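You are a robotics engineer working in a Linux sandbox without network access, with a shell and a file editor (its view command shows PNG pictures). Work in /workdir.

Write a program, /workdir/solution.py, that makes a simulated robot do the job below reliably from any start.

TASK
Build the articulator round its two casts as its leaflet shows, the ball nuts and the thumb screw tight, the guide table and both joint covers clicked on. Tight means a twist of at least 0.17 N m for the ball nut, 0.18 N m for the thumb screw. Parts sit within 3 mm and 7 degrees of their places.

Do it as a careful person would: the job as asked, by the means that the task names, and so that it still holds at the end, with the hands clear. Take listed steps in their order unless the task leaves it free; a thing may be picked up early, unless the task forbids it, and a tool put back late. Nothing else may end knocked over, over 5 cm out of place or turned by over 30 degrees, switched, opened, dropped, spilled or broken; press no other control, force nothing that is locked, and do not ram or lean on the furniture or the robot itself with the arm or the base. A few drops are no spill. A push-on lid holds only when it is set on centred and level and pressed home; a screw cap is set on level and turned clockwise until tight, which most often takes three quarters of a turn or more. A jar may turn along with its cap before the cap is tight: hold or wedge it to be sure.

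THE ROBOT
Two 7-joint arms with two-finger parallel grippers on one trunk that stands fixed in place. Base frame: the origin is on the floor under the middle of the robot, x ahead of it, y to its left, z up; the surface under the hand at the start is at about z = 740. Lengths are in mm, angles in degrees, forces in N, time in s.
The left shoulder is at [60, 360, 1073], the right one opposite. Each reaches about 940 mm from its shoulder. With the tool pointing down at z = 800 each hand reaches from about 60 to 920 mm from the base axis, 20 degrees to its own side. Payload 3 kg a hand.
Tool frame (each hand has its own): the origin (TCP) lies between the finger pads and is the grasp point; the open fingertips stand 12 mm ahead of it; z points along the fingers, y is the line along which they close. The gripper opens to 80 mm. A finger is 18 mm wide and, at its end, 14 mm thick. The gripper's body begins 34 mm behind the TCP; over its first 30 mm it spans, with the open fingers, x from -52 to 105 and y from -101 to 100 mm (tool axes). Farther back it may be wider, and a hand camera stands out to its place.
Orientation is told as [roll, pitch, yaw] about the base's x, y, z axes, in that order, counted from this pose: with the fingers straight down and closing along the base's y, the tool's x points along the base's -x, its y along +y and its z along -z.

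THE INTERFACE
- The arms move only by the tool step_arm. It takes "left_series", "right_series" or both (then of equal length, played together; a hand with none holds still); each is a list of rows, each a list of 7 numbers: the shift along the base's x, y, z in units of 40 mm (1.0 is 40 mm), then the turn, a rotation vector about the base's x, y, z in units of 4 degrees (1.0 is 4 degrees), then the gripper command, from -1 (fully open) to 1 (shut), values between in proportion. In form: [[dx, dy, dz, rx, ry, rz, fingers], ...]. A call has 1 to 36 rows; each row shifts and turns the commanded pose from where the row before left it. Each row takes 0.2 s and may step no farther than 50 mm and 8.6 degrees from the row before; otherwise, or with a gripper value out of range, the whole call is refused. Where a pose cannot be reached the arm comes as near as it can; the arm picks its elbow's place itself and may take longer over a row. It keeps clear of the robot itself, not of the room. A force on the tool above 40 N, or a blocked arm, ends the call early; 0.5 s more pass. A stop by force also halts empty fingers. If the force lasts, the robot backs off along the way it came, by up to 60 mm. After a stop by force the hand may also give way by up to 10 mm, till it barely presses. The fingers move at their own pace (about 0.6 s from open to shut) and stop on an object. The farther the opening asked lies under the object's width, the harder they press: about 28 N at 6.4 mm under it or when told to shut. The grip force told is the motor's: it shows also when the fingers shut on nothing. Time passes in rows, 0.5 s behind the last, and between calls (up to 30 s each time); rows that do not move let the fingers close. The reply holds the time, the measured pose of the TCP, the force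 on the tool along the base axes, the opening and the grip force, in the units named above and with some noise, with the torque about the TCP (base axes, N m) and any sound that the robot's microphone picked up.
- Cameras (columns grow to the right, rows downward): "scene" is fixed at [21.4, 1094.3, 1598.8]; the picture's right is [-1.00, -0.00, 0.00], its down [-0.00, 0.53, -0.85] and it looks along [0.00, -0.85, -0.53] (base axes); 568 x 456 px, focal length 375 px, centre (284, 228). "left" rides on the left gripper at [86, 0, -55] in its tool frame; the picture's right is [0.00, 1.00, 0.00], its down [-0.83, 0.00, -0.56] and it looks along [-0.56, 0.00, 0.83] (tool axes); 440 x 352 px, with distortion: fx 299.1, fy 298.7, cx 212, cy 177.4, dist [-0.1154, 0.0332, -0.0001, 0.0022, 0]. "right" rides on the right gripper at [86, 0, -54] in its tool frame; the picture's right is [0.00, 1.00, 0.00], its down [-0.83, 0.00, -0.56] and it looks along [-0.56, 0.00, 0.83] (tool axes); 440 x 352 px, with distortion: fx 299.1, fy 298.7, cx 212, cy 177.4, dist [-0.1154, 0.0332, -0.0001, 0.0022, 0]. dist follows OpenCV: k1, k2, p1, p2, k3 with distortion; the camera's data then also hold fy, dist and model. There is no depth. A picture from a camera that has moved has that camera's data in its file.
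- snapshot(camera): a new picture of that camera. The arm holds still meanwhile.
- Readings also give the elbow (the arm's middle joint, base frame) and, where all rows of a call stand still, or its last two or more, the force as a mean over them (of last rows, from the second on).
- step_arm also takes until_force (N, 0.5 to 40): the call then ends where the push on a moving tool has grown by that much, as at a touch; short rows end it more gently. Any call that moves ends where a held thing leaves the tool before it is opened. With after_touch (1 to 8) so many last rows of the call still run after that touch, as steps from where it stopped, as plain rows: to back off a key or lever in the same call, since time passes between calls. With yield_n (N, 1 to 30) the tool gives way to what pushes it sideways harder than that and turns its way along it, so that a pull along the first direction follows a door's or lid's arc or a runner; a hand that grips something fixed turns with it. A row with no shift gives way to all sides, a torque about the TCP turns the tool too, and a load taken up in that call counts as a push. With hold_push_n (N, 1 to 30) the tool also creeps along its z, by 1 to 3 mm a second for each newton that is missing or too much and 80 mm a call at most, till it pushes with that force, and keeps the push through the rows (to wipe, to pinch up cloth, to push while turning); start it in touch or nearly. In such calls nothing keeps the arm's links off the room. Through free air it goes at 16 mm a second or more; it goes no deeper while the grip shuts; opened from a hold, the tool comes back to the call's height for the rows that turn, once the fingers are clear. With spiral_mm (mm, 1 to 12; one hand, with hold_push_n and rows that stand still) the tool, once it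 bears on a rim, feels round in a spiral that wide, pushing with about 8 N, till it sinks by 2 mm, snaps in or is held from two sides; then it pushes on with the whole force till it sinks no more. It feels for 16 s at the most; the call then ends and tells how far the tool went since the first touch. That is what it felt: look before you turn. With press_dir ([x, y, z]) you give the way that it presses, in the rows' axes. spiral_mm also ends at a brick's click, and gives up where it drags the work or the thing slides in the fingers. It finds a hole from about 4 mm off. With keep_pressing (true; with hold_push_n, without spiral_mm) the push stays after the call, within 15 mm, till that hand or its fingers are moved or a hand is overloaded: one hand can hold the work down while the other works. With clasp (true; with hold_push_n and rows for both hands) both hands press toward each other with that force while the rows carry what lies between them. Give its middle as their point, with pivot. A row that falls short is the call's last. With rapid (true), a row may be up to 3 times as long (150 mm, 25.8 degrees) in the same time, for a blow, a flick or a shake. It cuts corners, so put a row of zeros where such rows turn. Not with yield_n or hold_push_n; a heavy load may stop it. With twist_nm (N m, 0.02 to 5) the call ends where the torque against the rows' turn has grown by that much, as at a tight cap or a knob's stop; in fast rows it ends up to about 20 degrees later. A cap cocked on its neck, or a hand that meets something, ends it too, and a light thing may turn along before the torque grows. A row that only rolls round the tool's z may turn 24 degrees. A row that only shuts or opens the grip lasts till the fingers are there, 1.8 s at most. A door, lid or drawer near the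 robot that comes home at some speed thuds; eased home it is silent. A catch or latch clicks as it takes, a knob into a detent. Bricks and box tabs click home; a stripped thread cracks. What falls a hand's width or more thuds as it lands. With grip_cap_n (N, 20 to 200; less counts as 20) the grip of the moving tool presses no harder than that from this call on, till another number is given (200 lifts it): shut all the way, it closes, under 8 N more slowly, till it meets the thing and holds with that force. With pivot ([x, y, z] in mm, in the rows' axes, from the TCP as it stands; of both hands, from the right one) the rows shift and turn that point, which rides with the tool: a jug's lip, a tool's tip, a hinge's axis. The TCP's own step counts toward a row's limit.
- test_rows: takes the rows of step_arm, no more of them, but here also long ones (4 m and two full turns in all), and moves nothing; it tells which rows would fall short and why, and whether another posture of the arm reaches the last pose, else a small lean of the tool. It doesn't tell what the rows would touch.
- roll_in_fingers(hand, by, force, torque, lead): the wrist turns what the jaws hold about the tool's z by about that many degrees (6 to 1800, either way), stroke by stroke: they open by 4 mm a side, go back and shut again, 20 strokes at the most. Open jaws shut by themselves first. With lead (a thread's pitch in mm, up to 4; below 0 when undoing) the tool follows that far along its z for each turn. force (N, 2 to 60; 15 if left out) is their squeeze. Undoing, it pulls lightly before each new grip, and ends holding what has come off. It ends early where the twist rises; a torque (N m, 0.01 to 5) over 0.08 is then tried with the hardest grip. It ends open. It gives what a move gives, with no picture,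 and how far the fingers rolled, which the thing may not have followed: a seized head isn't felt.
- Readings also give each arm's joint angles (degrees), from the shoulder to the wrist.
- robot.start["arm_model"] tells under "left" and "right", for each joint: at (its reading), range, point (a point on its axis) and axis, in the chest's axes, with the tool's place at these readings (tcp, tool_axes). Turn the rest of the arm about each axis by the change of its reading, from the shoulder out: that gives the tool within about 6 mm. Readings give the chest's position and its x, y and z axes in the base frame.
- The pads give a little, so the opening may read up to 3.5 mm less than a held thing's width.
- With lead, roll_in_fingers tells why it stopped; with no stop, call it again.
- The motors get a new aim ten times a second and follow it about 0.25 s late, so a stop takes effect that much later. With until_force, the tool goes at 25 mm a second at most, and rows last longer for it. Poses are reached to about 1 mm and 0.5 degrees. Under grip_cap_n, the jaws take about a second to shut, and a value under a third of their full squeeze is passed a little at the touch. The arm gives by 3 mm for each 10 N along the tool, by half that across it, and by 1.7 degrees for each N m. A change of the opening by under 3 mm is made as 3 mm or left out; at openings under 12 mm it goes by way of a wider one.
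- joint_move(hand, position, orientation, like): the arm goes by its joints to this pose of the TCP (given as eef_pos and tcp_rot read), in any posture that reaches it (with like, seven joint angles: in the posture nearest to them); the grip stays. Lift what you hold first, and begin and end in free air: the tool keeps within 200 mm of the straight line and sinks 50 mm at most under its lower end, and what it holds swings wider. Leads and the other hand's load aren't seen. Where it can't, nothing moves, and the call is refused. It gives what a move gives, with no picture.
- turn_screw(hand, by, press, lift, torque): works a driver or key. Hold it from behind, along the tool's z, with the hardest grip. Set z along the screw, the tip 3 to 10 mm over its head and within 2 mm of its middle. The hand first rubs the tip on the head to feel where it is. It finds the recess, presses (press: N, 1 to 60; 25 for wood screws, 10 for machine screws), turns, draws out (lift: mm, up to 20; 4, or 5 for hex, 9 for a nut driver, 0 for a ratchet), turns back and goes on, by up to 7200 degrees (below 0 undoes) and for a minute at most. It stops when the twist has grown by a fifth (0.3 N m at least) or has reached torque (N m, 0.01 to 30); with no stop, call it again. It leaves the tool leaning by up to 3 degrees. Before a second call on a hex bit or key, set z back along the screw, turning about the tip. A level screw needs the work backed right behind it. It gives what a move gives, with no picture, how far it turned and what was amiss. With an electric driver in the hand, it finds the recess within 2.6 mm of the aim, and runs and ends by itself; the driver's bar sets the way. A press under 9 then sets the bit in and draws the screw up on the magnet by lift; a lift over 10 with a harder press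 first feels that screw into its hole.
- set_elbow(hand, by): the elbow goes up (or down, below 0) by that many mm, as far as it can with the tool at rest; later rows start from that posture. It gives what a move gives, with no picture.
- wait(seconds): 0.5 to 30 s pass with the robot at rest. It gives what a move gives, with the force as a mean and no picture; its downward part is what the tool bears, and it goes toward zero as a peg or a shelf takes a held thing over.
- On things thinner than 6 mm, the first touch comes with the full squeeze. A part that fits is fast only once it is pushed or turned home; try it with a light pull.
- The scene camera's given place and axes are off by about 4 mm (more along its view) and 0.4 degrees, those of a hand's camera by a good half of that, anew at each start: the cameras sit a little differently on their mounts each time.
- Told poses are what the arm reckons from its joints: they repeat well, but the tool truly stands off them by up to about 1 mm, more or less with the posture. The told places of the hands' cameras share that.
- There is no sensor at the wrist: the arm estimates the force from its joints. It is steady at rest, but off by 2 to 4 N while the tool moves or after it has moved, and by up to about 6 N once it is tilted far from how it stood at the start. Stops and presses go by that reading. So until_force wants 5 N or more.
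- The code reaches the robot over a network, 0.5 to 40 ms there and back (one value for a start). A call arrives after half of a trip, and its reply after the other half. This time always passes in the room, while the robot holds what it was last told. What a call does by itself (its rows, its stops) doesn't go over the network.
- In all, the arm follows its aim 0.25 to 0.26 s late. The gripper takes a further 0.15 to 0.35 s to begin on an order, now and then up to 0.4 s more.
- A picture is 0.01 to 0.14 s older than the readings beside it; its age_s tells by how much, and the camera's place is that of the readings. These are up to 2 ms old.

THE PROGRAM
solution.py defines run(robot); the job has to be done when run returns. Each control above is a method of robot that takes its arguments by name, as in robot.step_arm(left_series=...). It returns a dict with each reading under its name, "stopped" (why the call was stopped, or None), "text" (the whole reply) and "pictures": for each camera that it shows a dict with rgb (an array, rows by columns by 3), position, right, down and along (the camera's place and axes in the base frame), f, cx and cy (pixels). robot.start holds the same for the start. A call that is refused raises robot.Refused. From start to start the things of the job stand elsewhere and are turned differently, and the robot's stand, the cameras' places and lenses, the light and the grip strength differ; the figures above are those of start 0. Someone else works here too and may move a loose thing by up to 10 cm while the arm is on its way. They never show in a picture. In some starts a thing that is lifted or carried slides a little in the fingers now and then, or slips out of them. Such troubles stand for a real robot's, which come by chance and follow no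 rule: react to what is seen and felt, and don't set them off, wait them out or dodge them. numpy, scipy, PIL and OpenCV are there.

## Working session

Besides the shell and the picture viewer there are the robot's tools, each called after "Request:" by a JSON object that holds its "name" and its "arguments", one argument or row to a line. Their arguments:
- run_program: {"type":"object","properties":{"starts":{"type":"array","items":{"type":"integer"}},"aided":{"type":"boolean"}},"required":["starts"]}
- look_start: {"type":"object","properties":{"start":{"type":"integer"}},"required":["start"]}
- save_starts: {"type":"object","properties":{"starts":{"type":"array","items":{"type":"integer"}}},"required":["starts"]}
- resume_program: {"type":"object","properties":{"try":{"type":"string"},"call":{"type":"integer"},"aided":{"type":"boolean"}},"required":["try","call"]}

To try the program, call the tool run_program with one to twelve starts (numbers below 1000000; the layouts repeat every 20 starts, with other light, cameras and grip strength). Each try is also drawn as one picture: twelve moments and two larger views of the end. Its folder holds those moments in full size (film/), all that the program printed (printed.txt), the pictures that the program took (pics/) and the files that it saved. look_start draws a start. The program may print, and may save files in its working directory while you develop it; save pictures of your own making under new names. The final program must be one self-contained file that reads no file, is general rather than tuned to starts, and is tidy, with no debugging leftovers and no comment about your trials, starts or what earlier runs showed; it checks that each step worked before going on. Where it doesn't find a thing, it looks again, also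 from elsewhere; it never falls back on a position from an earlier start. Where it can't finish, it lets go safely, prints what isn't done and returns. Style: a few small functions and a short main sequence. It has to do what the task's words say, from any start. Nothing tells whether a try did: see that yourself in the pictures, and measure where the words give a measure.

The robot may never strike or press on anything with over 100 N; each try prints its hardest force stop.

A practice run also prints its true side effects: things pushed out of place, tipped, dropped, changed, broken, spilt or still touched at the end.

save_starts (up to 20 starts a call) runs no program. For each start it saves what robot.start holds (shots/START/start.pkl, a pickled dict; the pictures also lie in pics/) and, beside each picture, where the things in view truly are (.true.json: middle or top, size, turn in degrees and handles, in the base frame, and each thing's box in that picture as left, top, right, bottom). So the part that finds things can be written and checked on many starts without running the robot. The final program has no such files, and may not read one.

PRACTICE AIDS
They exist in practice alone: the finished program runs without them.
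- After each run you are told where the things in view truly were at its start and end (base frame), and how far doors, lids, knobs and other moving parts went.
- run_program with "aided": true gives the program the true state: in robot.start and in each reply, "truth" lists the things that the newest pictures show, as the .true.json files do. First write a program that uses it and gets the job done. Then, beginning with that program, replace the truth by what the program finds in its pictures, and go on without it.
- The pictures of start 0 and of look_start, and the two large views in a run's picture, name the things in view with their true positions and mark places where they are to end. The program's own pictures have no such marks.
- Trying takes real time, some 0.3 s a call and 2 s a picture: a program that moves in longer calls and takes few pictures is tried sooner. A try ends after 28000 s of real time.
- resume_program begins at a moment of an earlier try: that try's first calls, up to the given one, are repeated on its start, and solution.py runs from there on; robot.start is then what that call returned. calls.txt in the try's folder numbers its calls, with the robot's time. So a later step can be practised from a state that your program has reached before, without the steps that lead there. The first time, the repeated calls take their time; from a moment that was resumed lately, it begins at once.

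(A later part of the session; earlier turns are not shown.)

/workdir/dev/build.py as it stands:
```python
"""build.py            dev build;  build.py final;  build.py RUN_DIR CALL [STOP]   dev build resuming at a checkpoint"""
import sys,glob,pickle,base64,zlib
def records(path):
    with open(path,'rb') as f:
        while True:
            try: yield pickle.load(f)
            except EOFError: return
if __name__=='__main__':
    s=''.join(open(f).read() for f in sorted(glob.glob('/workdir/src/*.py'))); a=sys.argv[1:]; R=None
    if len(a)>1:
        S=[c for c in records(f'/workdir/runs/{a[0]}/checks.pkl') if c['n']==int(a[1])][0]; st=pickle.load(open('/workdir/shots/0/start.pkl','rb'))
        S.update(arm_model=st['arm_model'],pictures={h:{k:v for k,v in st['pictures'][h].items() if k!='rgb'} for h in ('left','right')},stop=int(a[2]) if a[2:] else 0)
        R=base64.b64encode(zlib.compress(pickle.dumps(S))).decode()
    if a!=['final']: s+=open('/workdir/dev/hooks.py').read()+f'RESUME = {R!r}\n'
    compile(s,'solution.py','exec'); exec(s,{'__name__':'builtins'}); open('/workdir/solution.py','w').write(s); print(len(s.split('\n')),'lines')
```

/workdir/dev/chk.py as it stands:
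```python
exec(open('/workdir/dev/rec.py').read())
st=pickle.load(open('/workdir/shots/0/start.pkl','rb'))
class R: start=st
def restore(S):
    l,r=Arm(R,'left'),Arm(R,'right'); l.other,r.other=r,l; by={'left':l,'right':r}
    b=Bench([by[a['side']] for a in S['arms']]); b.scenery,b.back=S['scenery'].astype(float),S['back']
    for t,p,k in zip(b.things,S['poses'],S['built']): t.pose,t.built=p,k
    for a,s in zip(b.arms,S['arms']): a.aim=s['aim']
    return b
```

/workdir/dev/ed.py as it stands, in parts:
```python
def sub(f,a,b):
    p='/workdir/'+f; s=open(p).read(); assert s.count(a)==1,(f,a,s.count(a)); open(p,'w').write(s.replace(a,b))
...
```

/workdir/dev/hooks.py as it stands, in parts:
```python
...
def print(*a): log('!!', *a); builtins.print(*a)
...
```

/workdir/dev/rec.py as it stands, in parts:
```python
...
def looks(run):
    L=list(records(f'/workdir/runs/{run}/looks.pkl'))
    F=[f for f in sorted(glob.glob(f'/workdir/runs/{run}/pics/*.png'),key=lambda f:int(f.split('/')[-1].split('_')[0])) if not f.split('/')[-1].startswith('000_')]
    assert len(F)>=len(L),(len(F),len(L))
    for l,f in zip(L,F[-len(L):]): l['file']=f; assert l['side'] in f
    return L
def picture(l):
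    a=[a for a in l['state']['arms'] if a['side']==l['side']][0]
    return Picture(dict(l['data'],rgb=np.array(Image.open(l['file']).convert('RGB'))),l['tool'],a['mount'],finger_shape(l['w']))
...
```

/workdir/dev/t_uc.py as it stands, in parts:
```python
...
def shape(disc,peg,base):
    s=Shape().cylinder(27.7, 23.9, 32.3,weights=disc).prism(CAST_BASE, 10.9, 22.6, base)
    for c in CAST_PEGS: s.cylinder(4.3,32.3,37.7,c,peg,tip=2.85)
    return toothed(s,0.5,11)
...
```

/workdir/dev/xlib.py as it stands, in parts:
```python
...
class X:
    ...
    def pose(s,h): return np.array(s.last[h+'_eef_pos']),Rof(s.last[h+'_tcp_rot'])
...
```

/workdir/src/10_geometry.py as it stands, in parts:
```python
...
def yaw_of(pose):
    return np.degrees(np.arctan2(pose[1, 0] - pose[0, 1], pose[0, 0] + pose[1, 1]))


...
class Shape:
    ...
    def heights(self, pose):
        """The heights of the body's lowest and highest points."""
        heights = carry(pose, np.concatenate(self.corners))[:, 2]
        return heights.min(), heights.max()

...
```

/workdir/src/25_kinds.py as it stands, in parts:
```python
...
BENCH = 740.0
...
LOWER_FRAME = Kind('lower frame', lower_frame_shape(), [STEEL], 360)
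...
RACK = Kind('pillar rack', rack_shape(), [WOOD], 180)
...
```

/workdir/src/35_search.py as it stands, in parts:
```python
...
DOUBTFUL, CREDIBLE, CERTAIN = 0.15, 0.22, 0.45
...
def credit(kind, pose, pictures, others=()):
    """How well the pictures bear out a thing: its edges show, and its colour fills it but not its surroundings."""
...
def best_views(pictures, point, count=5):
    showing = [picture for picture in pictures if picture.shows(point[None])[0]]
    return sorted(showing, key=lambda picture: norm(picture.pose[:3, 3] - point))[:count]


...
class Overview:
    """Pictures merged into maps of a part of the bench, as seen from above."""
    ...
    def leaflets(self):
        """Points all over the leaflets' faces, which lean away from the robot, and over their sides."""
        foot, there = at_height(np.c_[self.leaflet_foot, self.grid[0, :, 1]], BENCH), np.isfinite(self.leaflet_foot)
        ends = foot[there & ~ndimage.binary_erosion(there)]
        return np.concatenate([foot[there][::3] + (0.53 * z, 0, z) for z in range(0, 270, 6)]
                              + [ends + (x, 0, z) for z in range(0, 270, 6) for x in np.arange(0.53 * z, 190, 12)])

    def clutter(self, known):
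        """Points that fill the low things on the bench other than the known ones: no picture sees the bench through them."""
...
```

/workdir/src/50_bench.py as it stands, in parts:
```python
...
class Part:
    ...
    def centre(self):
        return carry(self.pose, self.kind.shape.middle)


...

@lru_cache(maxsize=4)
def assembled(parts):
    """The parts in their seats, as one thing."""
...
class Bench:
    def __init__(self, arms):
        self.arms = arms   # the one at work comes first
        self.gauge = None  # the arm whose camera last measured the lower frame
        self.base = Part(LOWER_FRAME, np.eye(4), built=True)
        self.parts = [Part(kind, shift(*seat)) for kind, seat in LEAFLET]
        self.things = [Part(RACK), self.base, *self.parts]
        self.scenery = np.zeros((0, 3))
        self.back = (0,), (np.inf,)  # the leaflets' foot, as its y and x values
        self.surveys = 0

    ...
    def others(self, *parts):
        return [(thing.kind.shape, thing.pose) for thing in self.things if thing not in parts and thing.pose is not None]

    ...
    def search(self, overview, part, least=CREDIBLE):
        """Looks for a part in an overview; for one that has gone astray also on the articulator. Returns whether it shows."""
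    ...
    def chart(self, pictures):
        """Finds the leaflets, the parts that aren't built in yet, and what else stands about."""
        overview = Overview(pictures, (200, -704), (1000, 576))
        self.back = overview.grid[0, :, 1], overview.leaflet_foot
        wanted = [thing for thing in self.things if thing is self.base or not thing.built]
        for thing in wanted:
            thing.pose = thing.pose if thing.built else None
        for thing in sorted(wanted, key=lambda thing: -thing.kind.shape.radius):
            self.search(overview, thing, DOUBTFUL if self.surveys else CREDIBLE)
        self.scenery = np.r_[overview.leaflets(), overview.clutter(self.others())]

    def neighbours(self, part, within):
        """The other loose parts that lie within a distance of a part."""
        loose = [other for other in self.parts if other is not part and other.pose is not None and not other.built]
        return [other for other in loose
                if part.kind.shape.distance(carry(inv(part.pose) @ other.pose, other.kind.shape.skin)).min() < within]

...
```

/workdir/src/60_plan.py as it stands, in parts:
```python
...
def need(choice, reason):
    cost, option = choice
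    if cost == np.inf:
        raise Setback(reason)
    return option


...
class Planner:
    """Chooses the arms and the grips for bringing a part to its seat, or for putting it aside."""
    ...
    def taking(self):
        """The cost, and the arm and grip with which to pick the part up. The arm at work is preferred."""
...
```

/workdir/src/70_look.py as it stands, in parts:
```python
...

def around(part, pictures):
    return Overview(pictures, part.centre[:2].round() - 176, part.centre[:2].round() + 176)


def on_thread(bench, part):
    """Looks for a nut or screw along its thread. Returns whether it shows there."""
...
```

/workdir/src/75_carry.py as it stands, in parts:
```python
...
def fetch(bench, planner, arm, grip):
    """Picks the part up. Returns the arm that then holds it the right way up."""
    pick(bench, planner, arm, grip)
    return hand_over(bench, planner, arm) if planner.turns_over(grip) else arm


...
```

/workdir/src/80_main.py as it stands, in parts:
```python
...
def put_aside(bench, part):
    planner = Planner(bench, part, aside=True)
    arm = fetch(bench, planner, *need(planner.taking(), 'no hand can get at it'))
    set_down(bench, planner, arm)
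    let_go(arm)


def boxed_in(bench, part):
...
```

View /workdir/v/a.png

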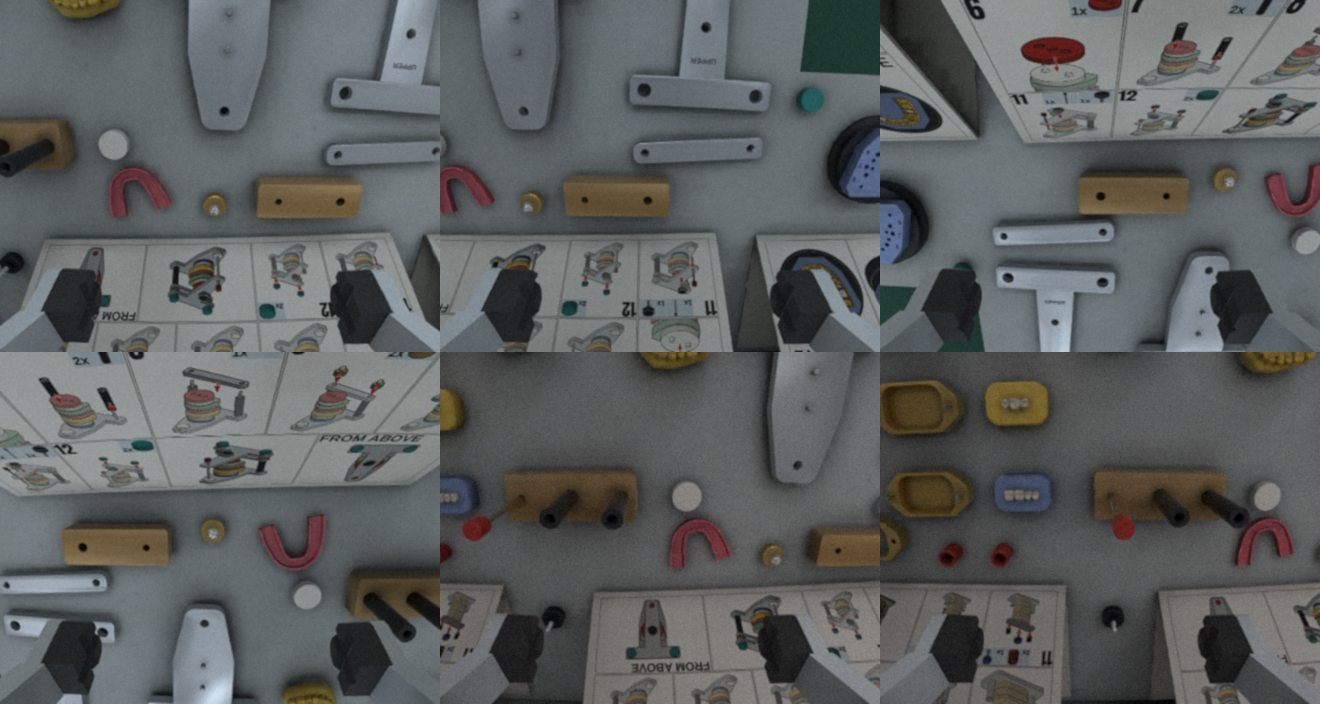

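```bash
cd /workdir; cat > dev/t_rack2.py <<'E'
exec(open('/workdir/dev/chk.py').read())
S=list(records('/workdir/runs/051_start341/checks.pkl'))[-1]; b=restore(S); nut=b.parts[10]
print('as believed',Planner(b,nut,True).taking()[0])
b.things[0].pose=None; print('without that rack model',Planner(b,nut,True).taking()[0])
E
cd dev; OMP_NUM_THREADS=1 python3 t_rack2.py; cat t_sv.py ed.py; cd ..
```

```text
as believed inf
without that rack model 0.9601180949381332
"""Replays the first survey of dev runs and lists the parts that are off."""
exec(open('/workdir/dev/rec.py').read())
for run in sorted(glob.glob(f'/workdir/runs/{sys.argv[1]}*'))[int(sys.argv[2])::2]:
    run=run.split('/')[-1]; L=looks(run); st=L[18]['state']; P=[]
    for l in L[:18]: l['state']=st; P.append(picture(l))
    b=Bench([]); b.chart(P); T=dict(truth=[t for l in L[:18] for t in l['truth']]); out=[]
    for part in b.things:
        k=part.kind
        if part.pose is None: out.append(f'{k.name} MISSING'); continue
        t=true_thing(T,k,part.pose); c=credit(k,part.pose,best_views(P,part.centre),b.others(part))
        if k is UPPER_CAST: out.append(f'uc {c:.2f}')
        if t and (2.5<norm(t['centre']-part.centre)<30 or k.period and abs(wrap(t['yaw']-yaw_of(part.pose),k.period))>4 or c<0.28): out.append(f'{k.name} c{c:.2f} {true_of(T,k,part.pose)} /{tilt_of(part.pose):.0f}')
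    print(run,' | '.join(out),flush=True)
def sub(f,a,b):
    p='/workdir/'+f; s=open(p).read(); assert s.count(a)==1,(f,a,s.count(a)); open(p,'w').write(s.replace(a,b))
def between(f,a,b,new):
    p='/workdir/'+f; s=open(p).read(); i=s.index(a); j=s.index(b,i) if b else len(s); open(p,'w').write(s[:i]+new+s[j:])
def add(f,new): open('/workdir/'+f,'a').write(new)
```

```bash
cd /workdir; python3 - <<'E'
import sys; sys.path.insert(0,'dev')
from ed import *
sub('src/50_bench.py',"""        self.base = Part(LOWER_FRAME, np.eye(4), built=True)
""","""        self.rack, self.base = Part(RACK), Part(LOWER_FRAME, np.eye(4), built=True)
""")
sub('src/50_bench.py',"[Part(RACK), self.base, *self.parts]","[self.rack, self.base, *self.parts]")
sub('src/50_bench.py',"""        self.scenery = np.r_[overview.leaflets(), overview.clutter(self.others())]
""","""        self.check_rack(pictures)
        self.scenery = np.r_[overview.leaflets(), overview.clutter(self.others())]

    def check_rack(self, pictures):
        \"\"\"Other wooden blocks look much like the rack, which is the one that the pillars and the pin stand in.\"\"\"
        racked = [part for part in self.parts if not part.built and part.pose is not None and part.centre[2] > BENCH + 50]
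        if racked and (self.rack.pose is None or not set(racked) & set(self.neighbours(self.rack, 5))):
            self.rack.pose = None
            self.search(around(racked[0], pictures, 112), self.rack, DOUBTFUL)
""")
sub('src/70_look.py','''def around(part, pictures):
    return Overview(pictures, part.centre[:2].round() - 176, part.centre[:2].round() + 176)


''','')
sub('src/50_bench.py','''@lru_cache(maxsize=4)
def assembled''','''def around(part, pictures, reach=176):
    return Overview(pictures, part.centre[:2].round() - reach, part.centre[:2].round() + reach)


@lru_cache(maxsize=4)
def assembled''')
sub('src/80_main.py','''    planner = Planner(bench, part, aside=True)
    arm = fetch(bench, planner, *need(planner.taking(), 'no hand can get at it'))
''','''    planner = Planner(bench, part, aside=True)
    choice = planner.taking()
    if not choice[1] and part.kind.shape.heights(part.pose)[0] < BENCH + 5:
        part.pose = None  # what seems to block it may be gone or mistaken, so the whole bench is to be looked over again
    arm = fetch(bench, planner, *need(choice, 'no hand can get at it'))
''')
E
cat > dev/t_rack3.py <<'E'
"""Replays first surveys and tells where the rack is put."""
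exec(open('/workdir/dev/rec.py').read())
for run in sys.argv[1:]:
    L=looks(run); st=L[18]['state']; P=[]
    for l in L[:18]: l['state']=st; P.append(picture(l))
    b=Bench([]); b.chart(P); r=b.rack
    print(run,'was',st['poses'][0][:2,3].round(),'now',r.pose is not None and (r.pose[:2,3].round(),round(yaw_of(r.pose)),round(credit(RACK,r.pose,best_views(P,r.centre),b.others(r)),2)),[p.kind.name for p in b.parts if p.pose is None],flush=True)
    for first in (6,7,12):
        keep=[p.pose for p in b.parts]; r.pose=None
        for i in (6,7,12):
            if i!=first: b.parts[i].pose=None
        b.check_rack(P); print('   from',first,r.pose is not None and r.pose[:2,3].round())
        for p,k in zip(b.parts,keep): p.pose=k
E
cd dev; nproc; (OMP_NUM_THREADS=1 python3 t_rack3.py 051_start341 048_start313 & OMP_NUM_THREADS=1 python3 t_rack3.py 048_start319 045_start221; wait)
```

```text
2
048_start319 was [ 841. -394.] now (array([ 841., -394.]), 92, np.float64(0.53)) []
   from 6 [ 841. -394.]
   from 7 [ 841. -394.]
   from 12 [ 841. -394.]
051_start341 was [725.  99.] now (array([ 671., -210.]), 90, np.float64(0.32)) []
   from 6 [ 671. -210.]
   from 7 [ 671. -210.]
   from 12 [ 671. -211.]
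048_start313 was [ 822. -200.] now (array([ 822., -200.]), 90, np.float64(0.54)) []
   from 6 [ 822. -200.]
   from 7 [ 822. -200.]
   from 12 [ 822. -200.]Traceback (most recent call last):
  File "/workdir/dev/t_rack3.py", line 4, in <module>
    L=looks(run); st=L[18]['state']; P=[]
  File "<string>", line 9, in looks
AssertionError: (0, 210)
```

```bash
cd /workdir; python3 dev/build.py 051_start341 340
```

```text
2011 lines
```

Request:
{"name": "resume_program", "arguments": {
  "try": "051_start341",
  "call": 340
}}

```text
start 341: the program ran to its end; ended at 1206 s after 372 calls; force stops 0; side effects: none; picture: runs/052_start341/film.png
truly, at the start (base frame, mm): lower articulator frame middle [574.0, 21.0, 791.0], turned 88.0 degrees; articulator pillar middle [671.0, -160.0, 799.0], turned -91.0 degrees; articulator pillar middle [671.0, -210.0, 799.0], turned -91.0 degrees; articulator crossbar middle [681.0, 195.0, 745.0], turned -87.0 degrees; lower mounting plate middle [403.0, 4.0, 747.0], turned 25.0 degrees; mounted lower cast middle [521.0, -115.0, 757.0], turned 27.0 degrees; wax bite record middle [727.0, -78.0, 744.0], turned -77.0 degrees; mounted upper cast middle [503.0, -256.0, 759.0], turned 42.0 degrees; upper mounting plate middle [373.0, -199.0, 745.0], turned -167.0 degrees; upper articulator frame middle [556.0, 197.0, 745.0], turned -92.0 degrees; incisal pin middle [670.0, -259.0, 804.0], turned -91.0 degrees; ball nut middle [743.0, 10.0, 752.0], turned 173.0 degrees; incisal guide table middle [672.0, -93.0, 749.0], turned -89.0 degrees; thumb screw middle [830.0, -253.0, 758.0], turned 0.0 degrees; joint cover middle [627.0, 306.0, 747.0], turned -119.0 degrees; joint cover middle [432.0, 94.0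, 747.0], turned 67.0 degrees
truly, at the end (base frame, mm): lower articulator frame middle [571.0, 19.0, 791.0], turned 86.0 degrees; articulator pillar middle [500.0, -31.0, 790.0], turned -87.0 degrees; articulator pillar middle [508.0, 79.0, 790.0], turned -49.0 degrees; articulator crossbar middle [504.0, 24.0, 828.0], turned -95.0 degrees; mounted lower cast middle [565.0, 19.0, 783.0], turned 86.0 degrees; wax bite record middle [566.0, 18.0, 801.0], turned 86.0 degrees; mounted upper cast middle [565.0, 19.0, 821.0], turned 86.0 degrees; upper mounting plate middle [564.0, 19.0, 840.0], turned -94.0 degrees; upper articulator frame middle [570.0, 19.0, 849.0], turned 86.0 degrees; incisal pin middle [636.0, 14.0, 827.0], turned -73.0 degrees; incisal guide table middle [636.0, 14.0, 758.0], turned -96.0 degrees; thumb screw middle [564.0, 19.0, 854.0], turned -112.0 degrees; joint cover middle [500.0, -31.0, 862.0], turned -155.0 degrees; joint cover middle [508.0, 78.0, 862.0], turned 40.0 degrees; flask clamp base middle [550.0, -605.0, 771.0], turned -90.0 degrees; lower flask half middle [495.0, -453.0, 755.0], turned -90.0 degrees
Ball nut: no hand can get at it.
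The articulator is built.
```

```bash
cd /workdir; grep -v '    t ' runs/052_start341/log.txt | cut -c1-170 | head -24; grep -E "TIGHT|verify|!!" runs/052_start341/log.txt | cut -c1-170; cat dev/last.py; cat dev/t_tw.py
```

```text
[340 0s p0] ==== None real 672
[340 0s p0] ==== blue plate real 672
[340 0s p0] ==== guide table real 672
[340 0s p0] ==== lower cast real 672
[340 0s p0] ==== wax bite real 672
[340 0s p0] ==== upper cast real 672
[340 0s p0] ==== red plate real 672
[340 0s p0] ==== pillar real 672
[340 0s p0] ==== pillar real 672
[340 0s p0] ==== crossbar real 672
[340 0s p0] ==== ball nut real 672
[340 0s p0] ==== ball nut real 672
[340 0s p0] put_aside
[340 0s p0] !! Ball nut: no hand can get at it.
[340 0s p0] free_hands
[343 593s p0] relocate
[363 625s p9]   unwound [-44.8 -23.1  -1.3 152.4  -0.7  50.8 -45.5]
[381 648s p18]   find articulator 0.39 [565.4  19.5 740. ] yaw 88.4 tilt 0.0
[381 648s p18]   find upper frame 0.70 [561.8 196.9 740. ] yaw -92.4 tilt 0.0
[381 648s p18]   find pillar rack 0.34 [ 669.5 -210.9  740. ] yaw 89.4 tilt 0.0
[381 648s p18]   find incisal pin 0.26 [ 669.2 -257.   744. ] yaw 3.5 tilt 0.0
[381 648s p18]   find thumb screw 0.25 [ 831.4 -251.7  776. ] yaw -151.6 tilt 180.0
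[381 648s p18]   find ball nut 0.40 [742.7  10.1 740. ] yaw 2.9 tilt 0.0
[381 648s p18]   find joint cover 0.65 [626.1 306.4 740. ] yaw 2.0 tilt 0.0
[340 0s p0] !! Ball nut: no hand can get at it.
[480 804s p42]     t 2168 0.37B sw -1.5 z-0.2 F10 est 86.0 85.99134498251529 TIGHT
[487 814s p44]   verify c0.37 [-0.  -1.2 -0. ] yaw 5.0 tilt 0.0 
[505 882s p50]   verify c0.49 [-0.6 -0.6 -0. ] yaw -0.4 tilt 0.0 
[525 916s p58]   verify c0.50 [-1.5 -0.8 -0. ] yaw -6.6 tilt 0.0 
[650 1103s p90]     t 2223 0.67B sw -0.0 z-0.5 F12 est 85.7 [np.float64(85.72798170838024), None, None, None, None, None] TIGHT
[657 1114s p92]   verify c0.44 [-0.2  0.8 -0. ] yaw 2.8 tilt 0.0 
[684 1158s p98]   verify c0.56 [-0.1 -1.3  0. ] yaw 2.6 tilt 0.0 
[711 1201s p104]   verify c0.58 [-0.4  0.3 -0. ] yaw -1.3 tilt 0.0 
[712 1206s p104] !! The articulator is built.
import sys,glob,cv2,numpy as np
ims=[]
for r in sorted(glob.glob(f'/workdir/runs/{sys.argv[1]}_*')):
    p=sorted(glob.glob(r+'/pics/*.png'),key=lambda f:int(f.split('/')[-1].split('_')[0]))[-1]
    im=cv2.imread(p)[20:300,40:400].copy(); cv2.putText(im,r.split('start')[-1],(5,20),0,0.7,(0,255,255),2); ims.append(im)
while len(ims)%4: ims.append(ims[0]*0)
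cv2.imwrite('/workdir/v/a.png',np.vstack([np.hstack(ims[i:i+4]) for i in range(0,len(ims),4)]))
"""Torque readings of every thread against the true angle."""
exec(open('/workdir/dev/rec.py').read())
import re
def threads(run):
    L=list(records(f'/workdir/runs/{run}/looks.pkl')); tw={int(m[1])-1:(int(m[2]),float(m[3]),'slip' in m[4],float(m[5]),float(m[6]),float(m[7])) for m in re.finditer(r'p(\d+)\]\s+t (\d+) (-?[\d.]+)(\S*) sw (\S+) z(\S+) F(\S+)',open(f'/workdir/runs/{run}/log.txt').read())}
    for part in (11,12,15):
        M=[l for l in L if l['part']==part and ('advance' in l['tag'] or 'set_down' in l['tag'])]; out=[]; y0=None; lag=0
        for l in M:
            t=min([t for t in l['truth'] if t['name']==('thumb screw' if part==15 else 'ball nut')],key=lambda t:norm(l['tool'][:3,3]-t['centre']),default=None)
            f=[t for t in l['truth'] if t['name']==(TRUE['red plate'] if part==15 else TRUE['lower frame'])]
            rel=f[0]['yaw']-t['yaw'] if t and f else np.nan
            if 'set_down' in l['tag']: y0=rel; out=[]; continue
            if l['i'] not in tw or y0 is None: continue
            n=tw[l['i']][0]; a=n-lag+wrap(rel-y0-n+lag); lag=n-a if a==a else lag; out.append((a,*tw[l['i']]))
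        if out: yield part,np.array(out)   # true, turned, twist, slip, swing, z, F
if __name__=='__main__':
  for run in sys.argv[1:]:
    for part,X in threads(run):
        long=X[X[:,1]<2060]; fine=X[(X[:,1]>=2060)&(X[:,1]<2145)]; end=X[X[:,1]>=2145][:24]
        print(run[9:],part,'long %.2f±%.2f fine %.2f±%.2f |'%(long[:,2].mean(),long[:,2].std(),fine[:,2].mean(),fine[:,2].std()),' '.join(f'{r[0]-2100:.0f}:{100*r[2]:.0f}'+'s'*int(r[3])+('w%.0f'%-r[4])*bool(r[4]<-1.4) for r in end))
```

View /workdir/runs/052_start341/film.png

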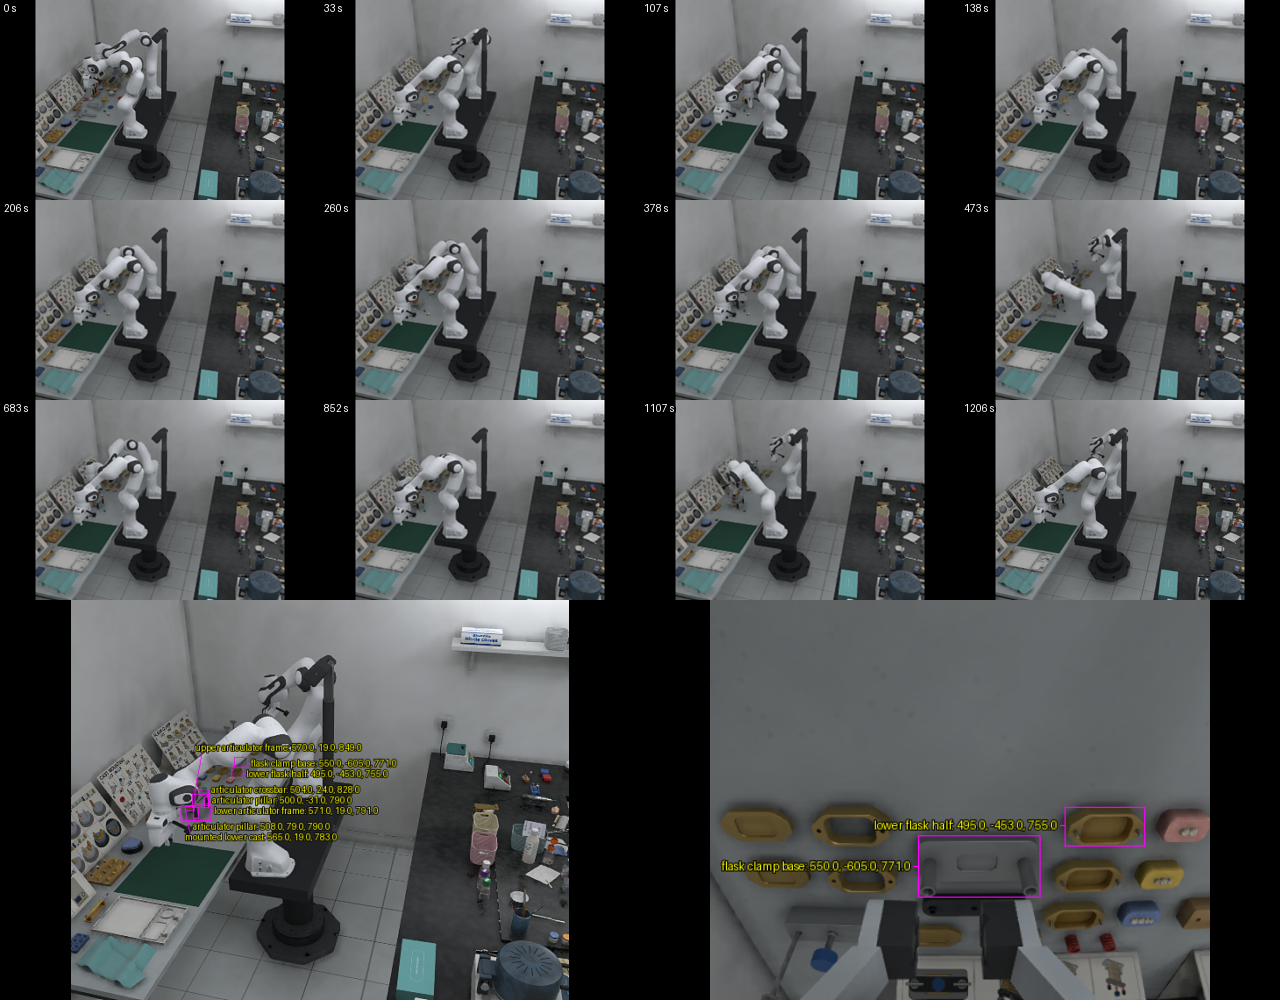

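```bash
cd /workdir; rm -rf old/src_v12; cp -r src old/src_v12; python3 dev/build.py final; cp solution.py old/solution_v12_final.py; md5sum solution.py; diff old/solution_v11_final.py solution.py; python3 dev/last.py 049
```

```text
1912 lines
9454c4d2f7d14047bd90b652a591c941  solution.py
1072a1073,1076
> def around(part, pictures, reach=176):
>     return Overview(pictures, part.centre[:2].round() - reach, part.centre[:2].round() + reach)
> 
> 
1086c1090
<         self.base = Part(LOWER_FRAME, np.eye(4), built=True)
---
>         self.rack, self.base = Part(RACK), Part(LOWER_FRAME, np.eye(4), built=True)
1088c1092
<         self.things = [Part(RACK), self.base, *self.parts]
---
>         self.things = [self.rack, self.base, *self.parts]
1146a1151
>         self.check_rack(pictures)
1148a1154,1160
>     def check_rack(self, pictures):
>         """Other wooden blocks look much like the rack, which is the one that the pillars and the pin stand in."""
>         racked = [part for part in self.parts if not part.built and part.pose is not None and part.centre[2] > BENCH + 50]
>         if racked and (self.rack.pose is None or not set(racked) & set(self.neighbours(self.rack, 5))):
>             self.rack.pose = None
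>             self.search(around(racked[0], pictures, 112), self.rack, DOUBTFUL)
> 
1397,1400d1408
< def around(part, pictures):
<     return Overview(pictures, part.centre[:2].round() - 176, part.centre[:2].round() + 176)
< 
< 
1770c1778,1781
<     arm = fetch(bench, planner, *need(planner.taking(), 'no hand can get at it'))
---
>     choice = planner.taking()
>     if not choice[1] and part.kind.shape.heights(part.pose)[0] < BENCH + 5:
>         part.pose = None  # what seems to block it may be gone or mistaken, so the whole bench is to be looked over again
>     arm = fetch(bench, planner, *need(choice, 'no hand can get at it'))
```

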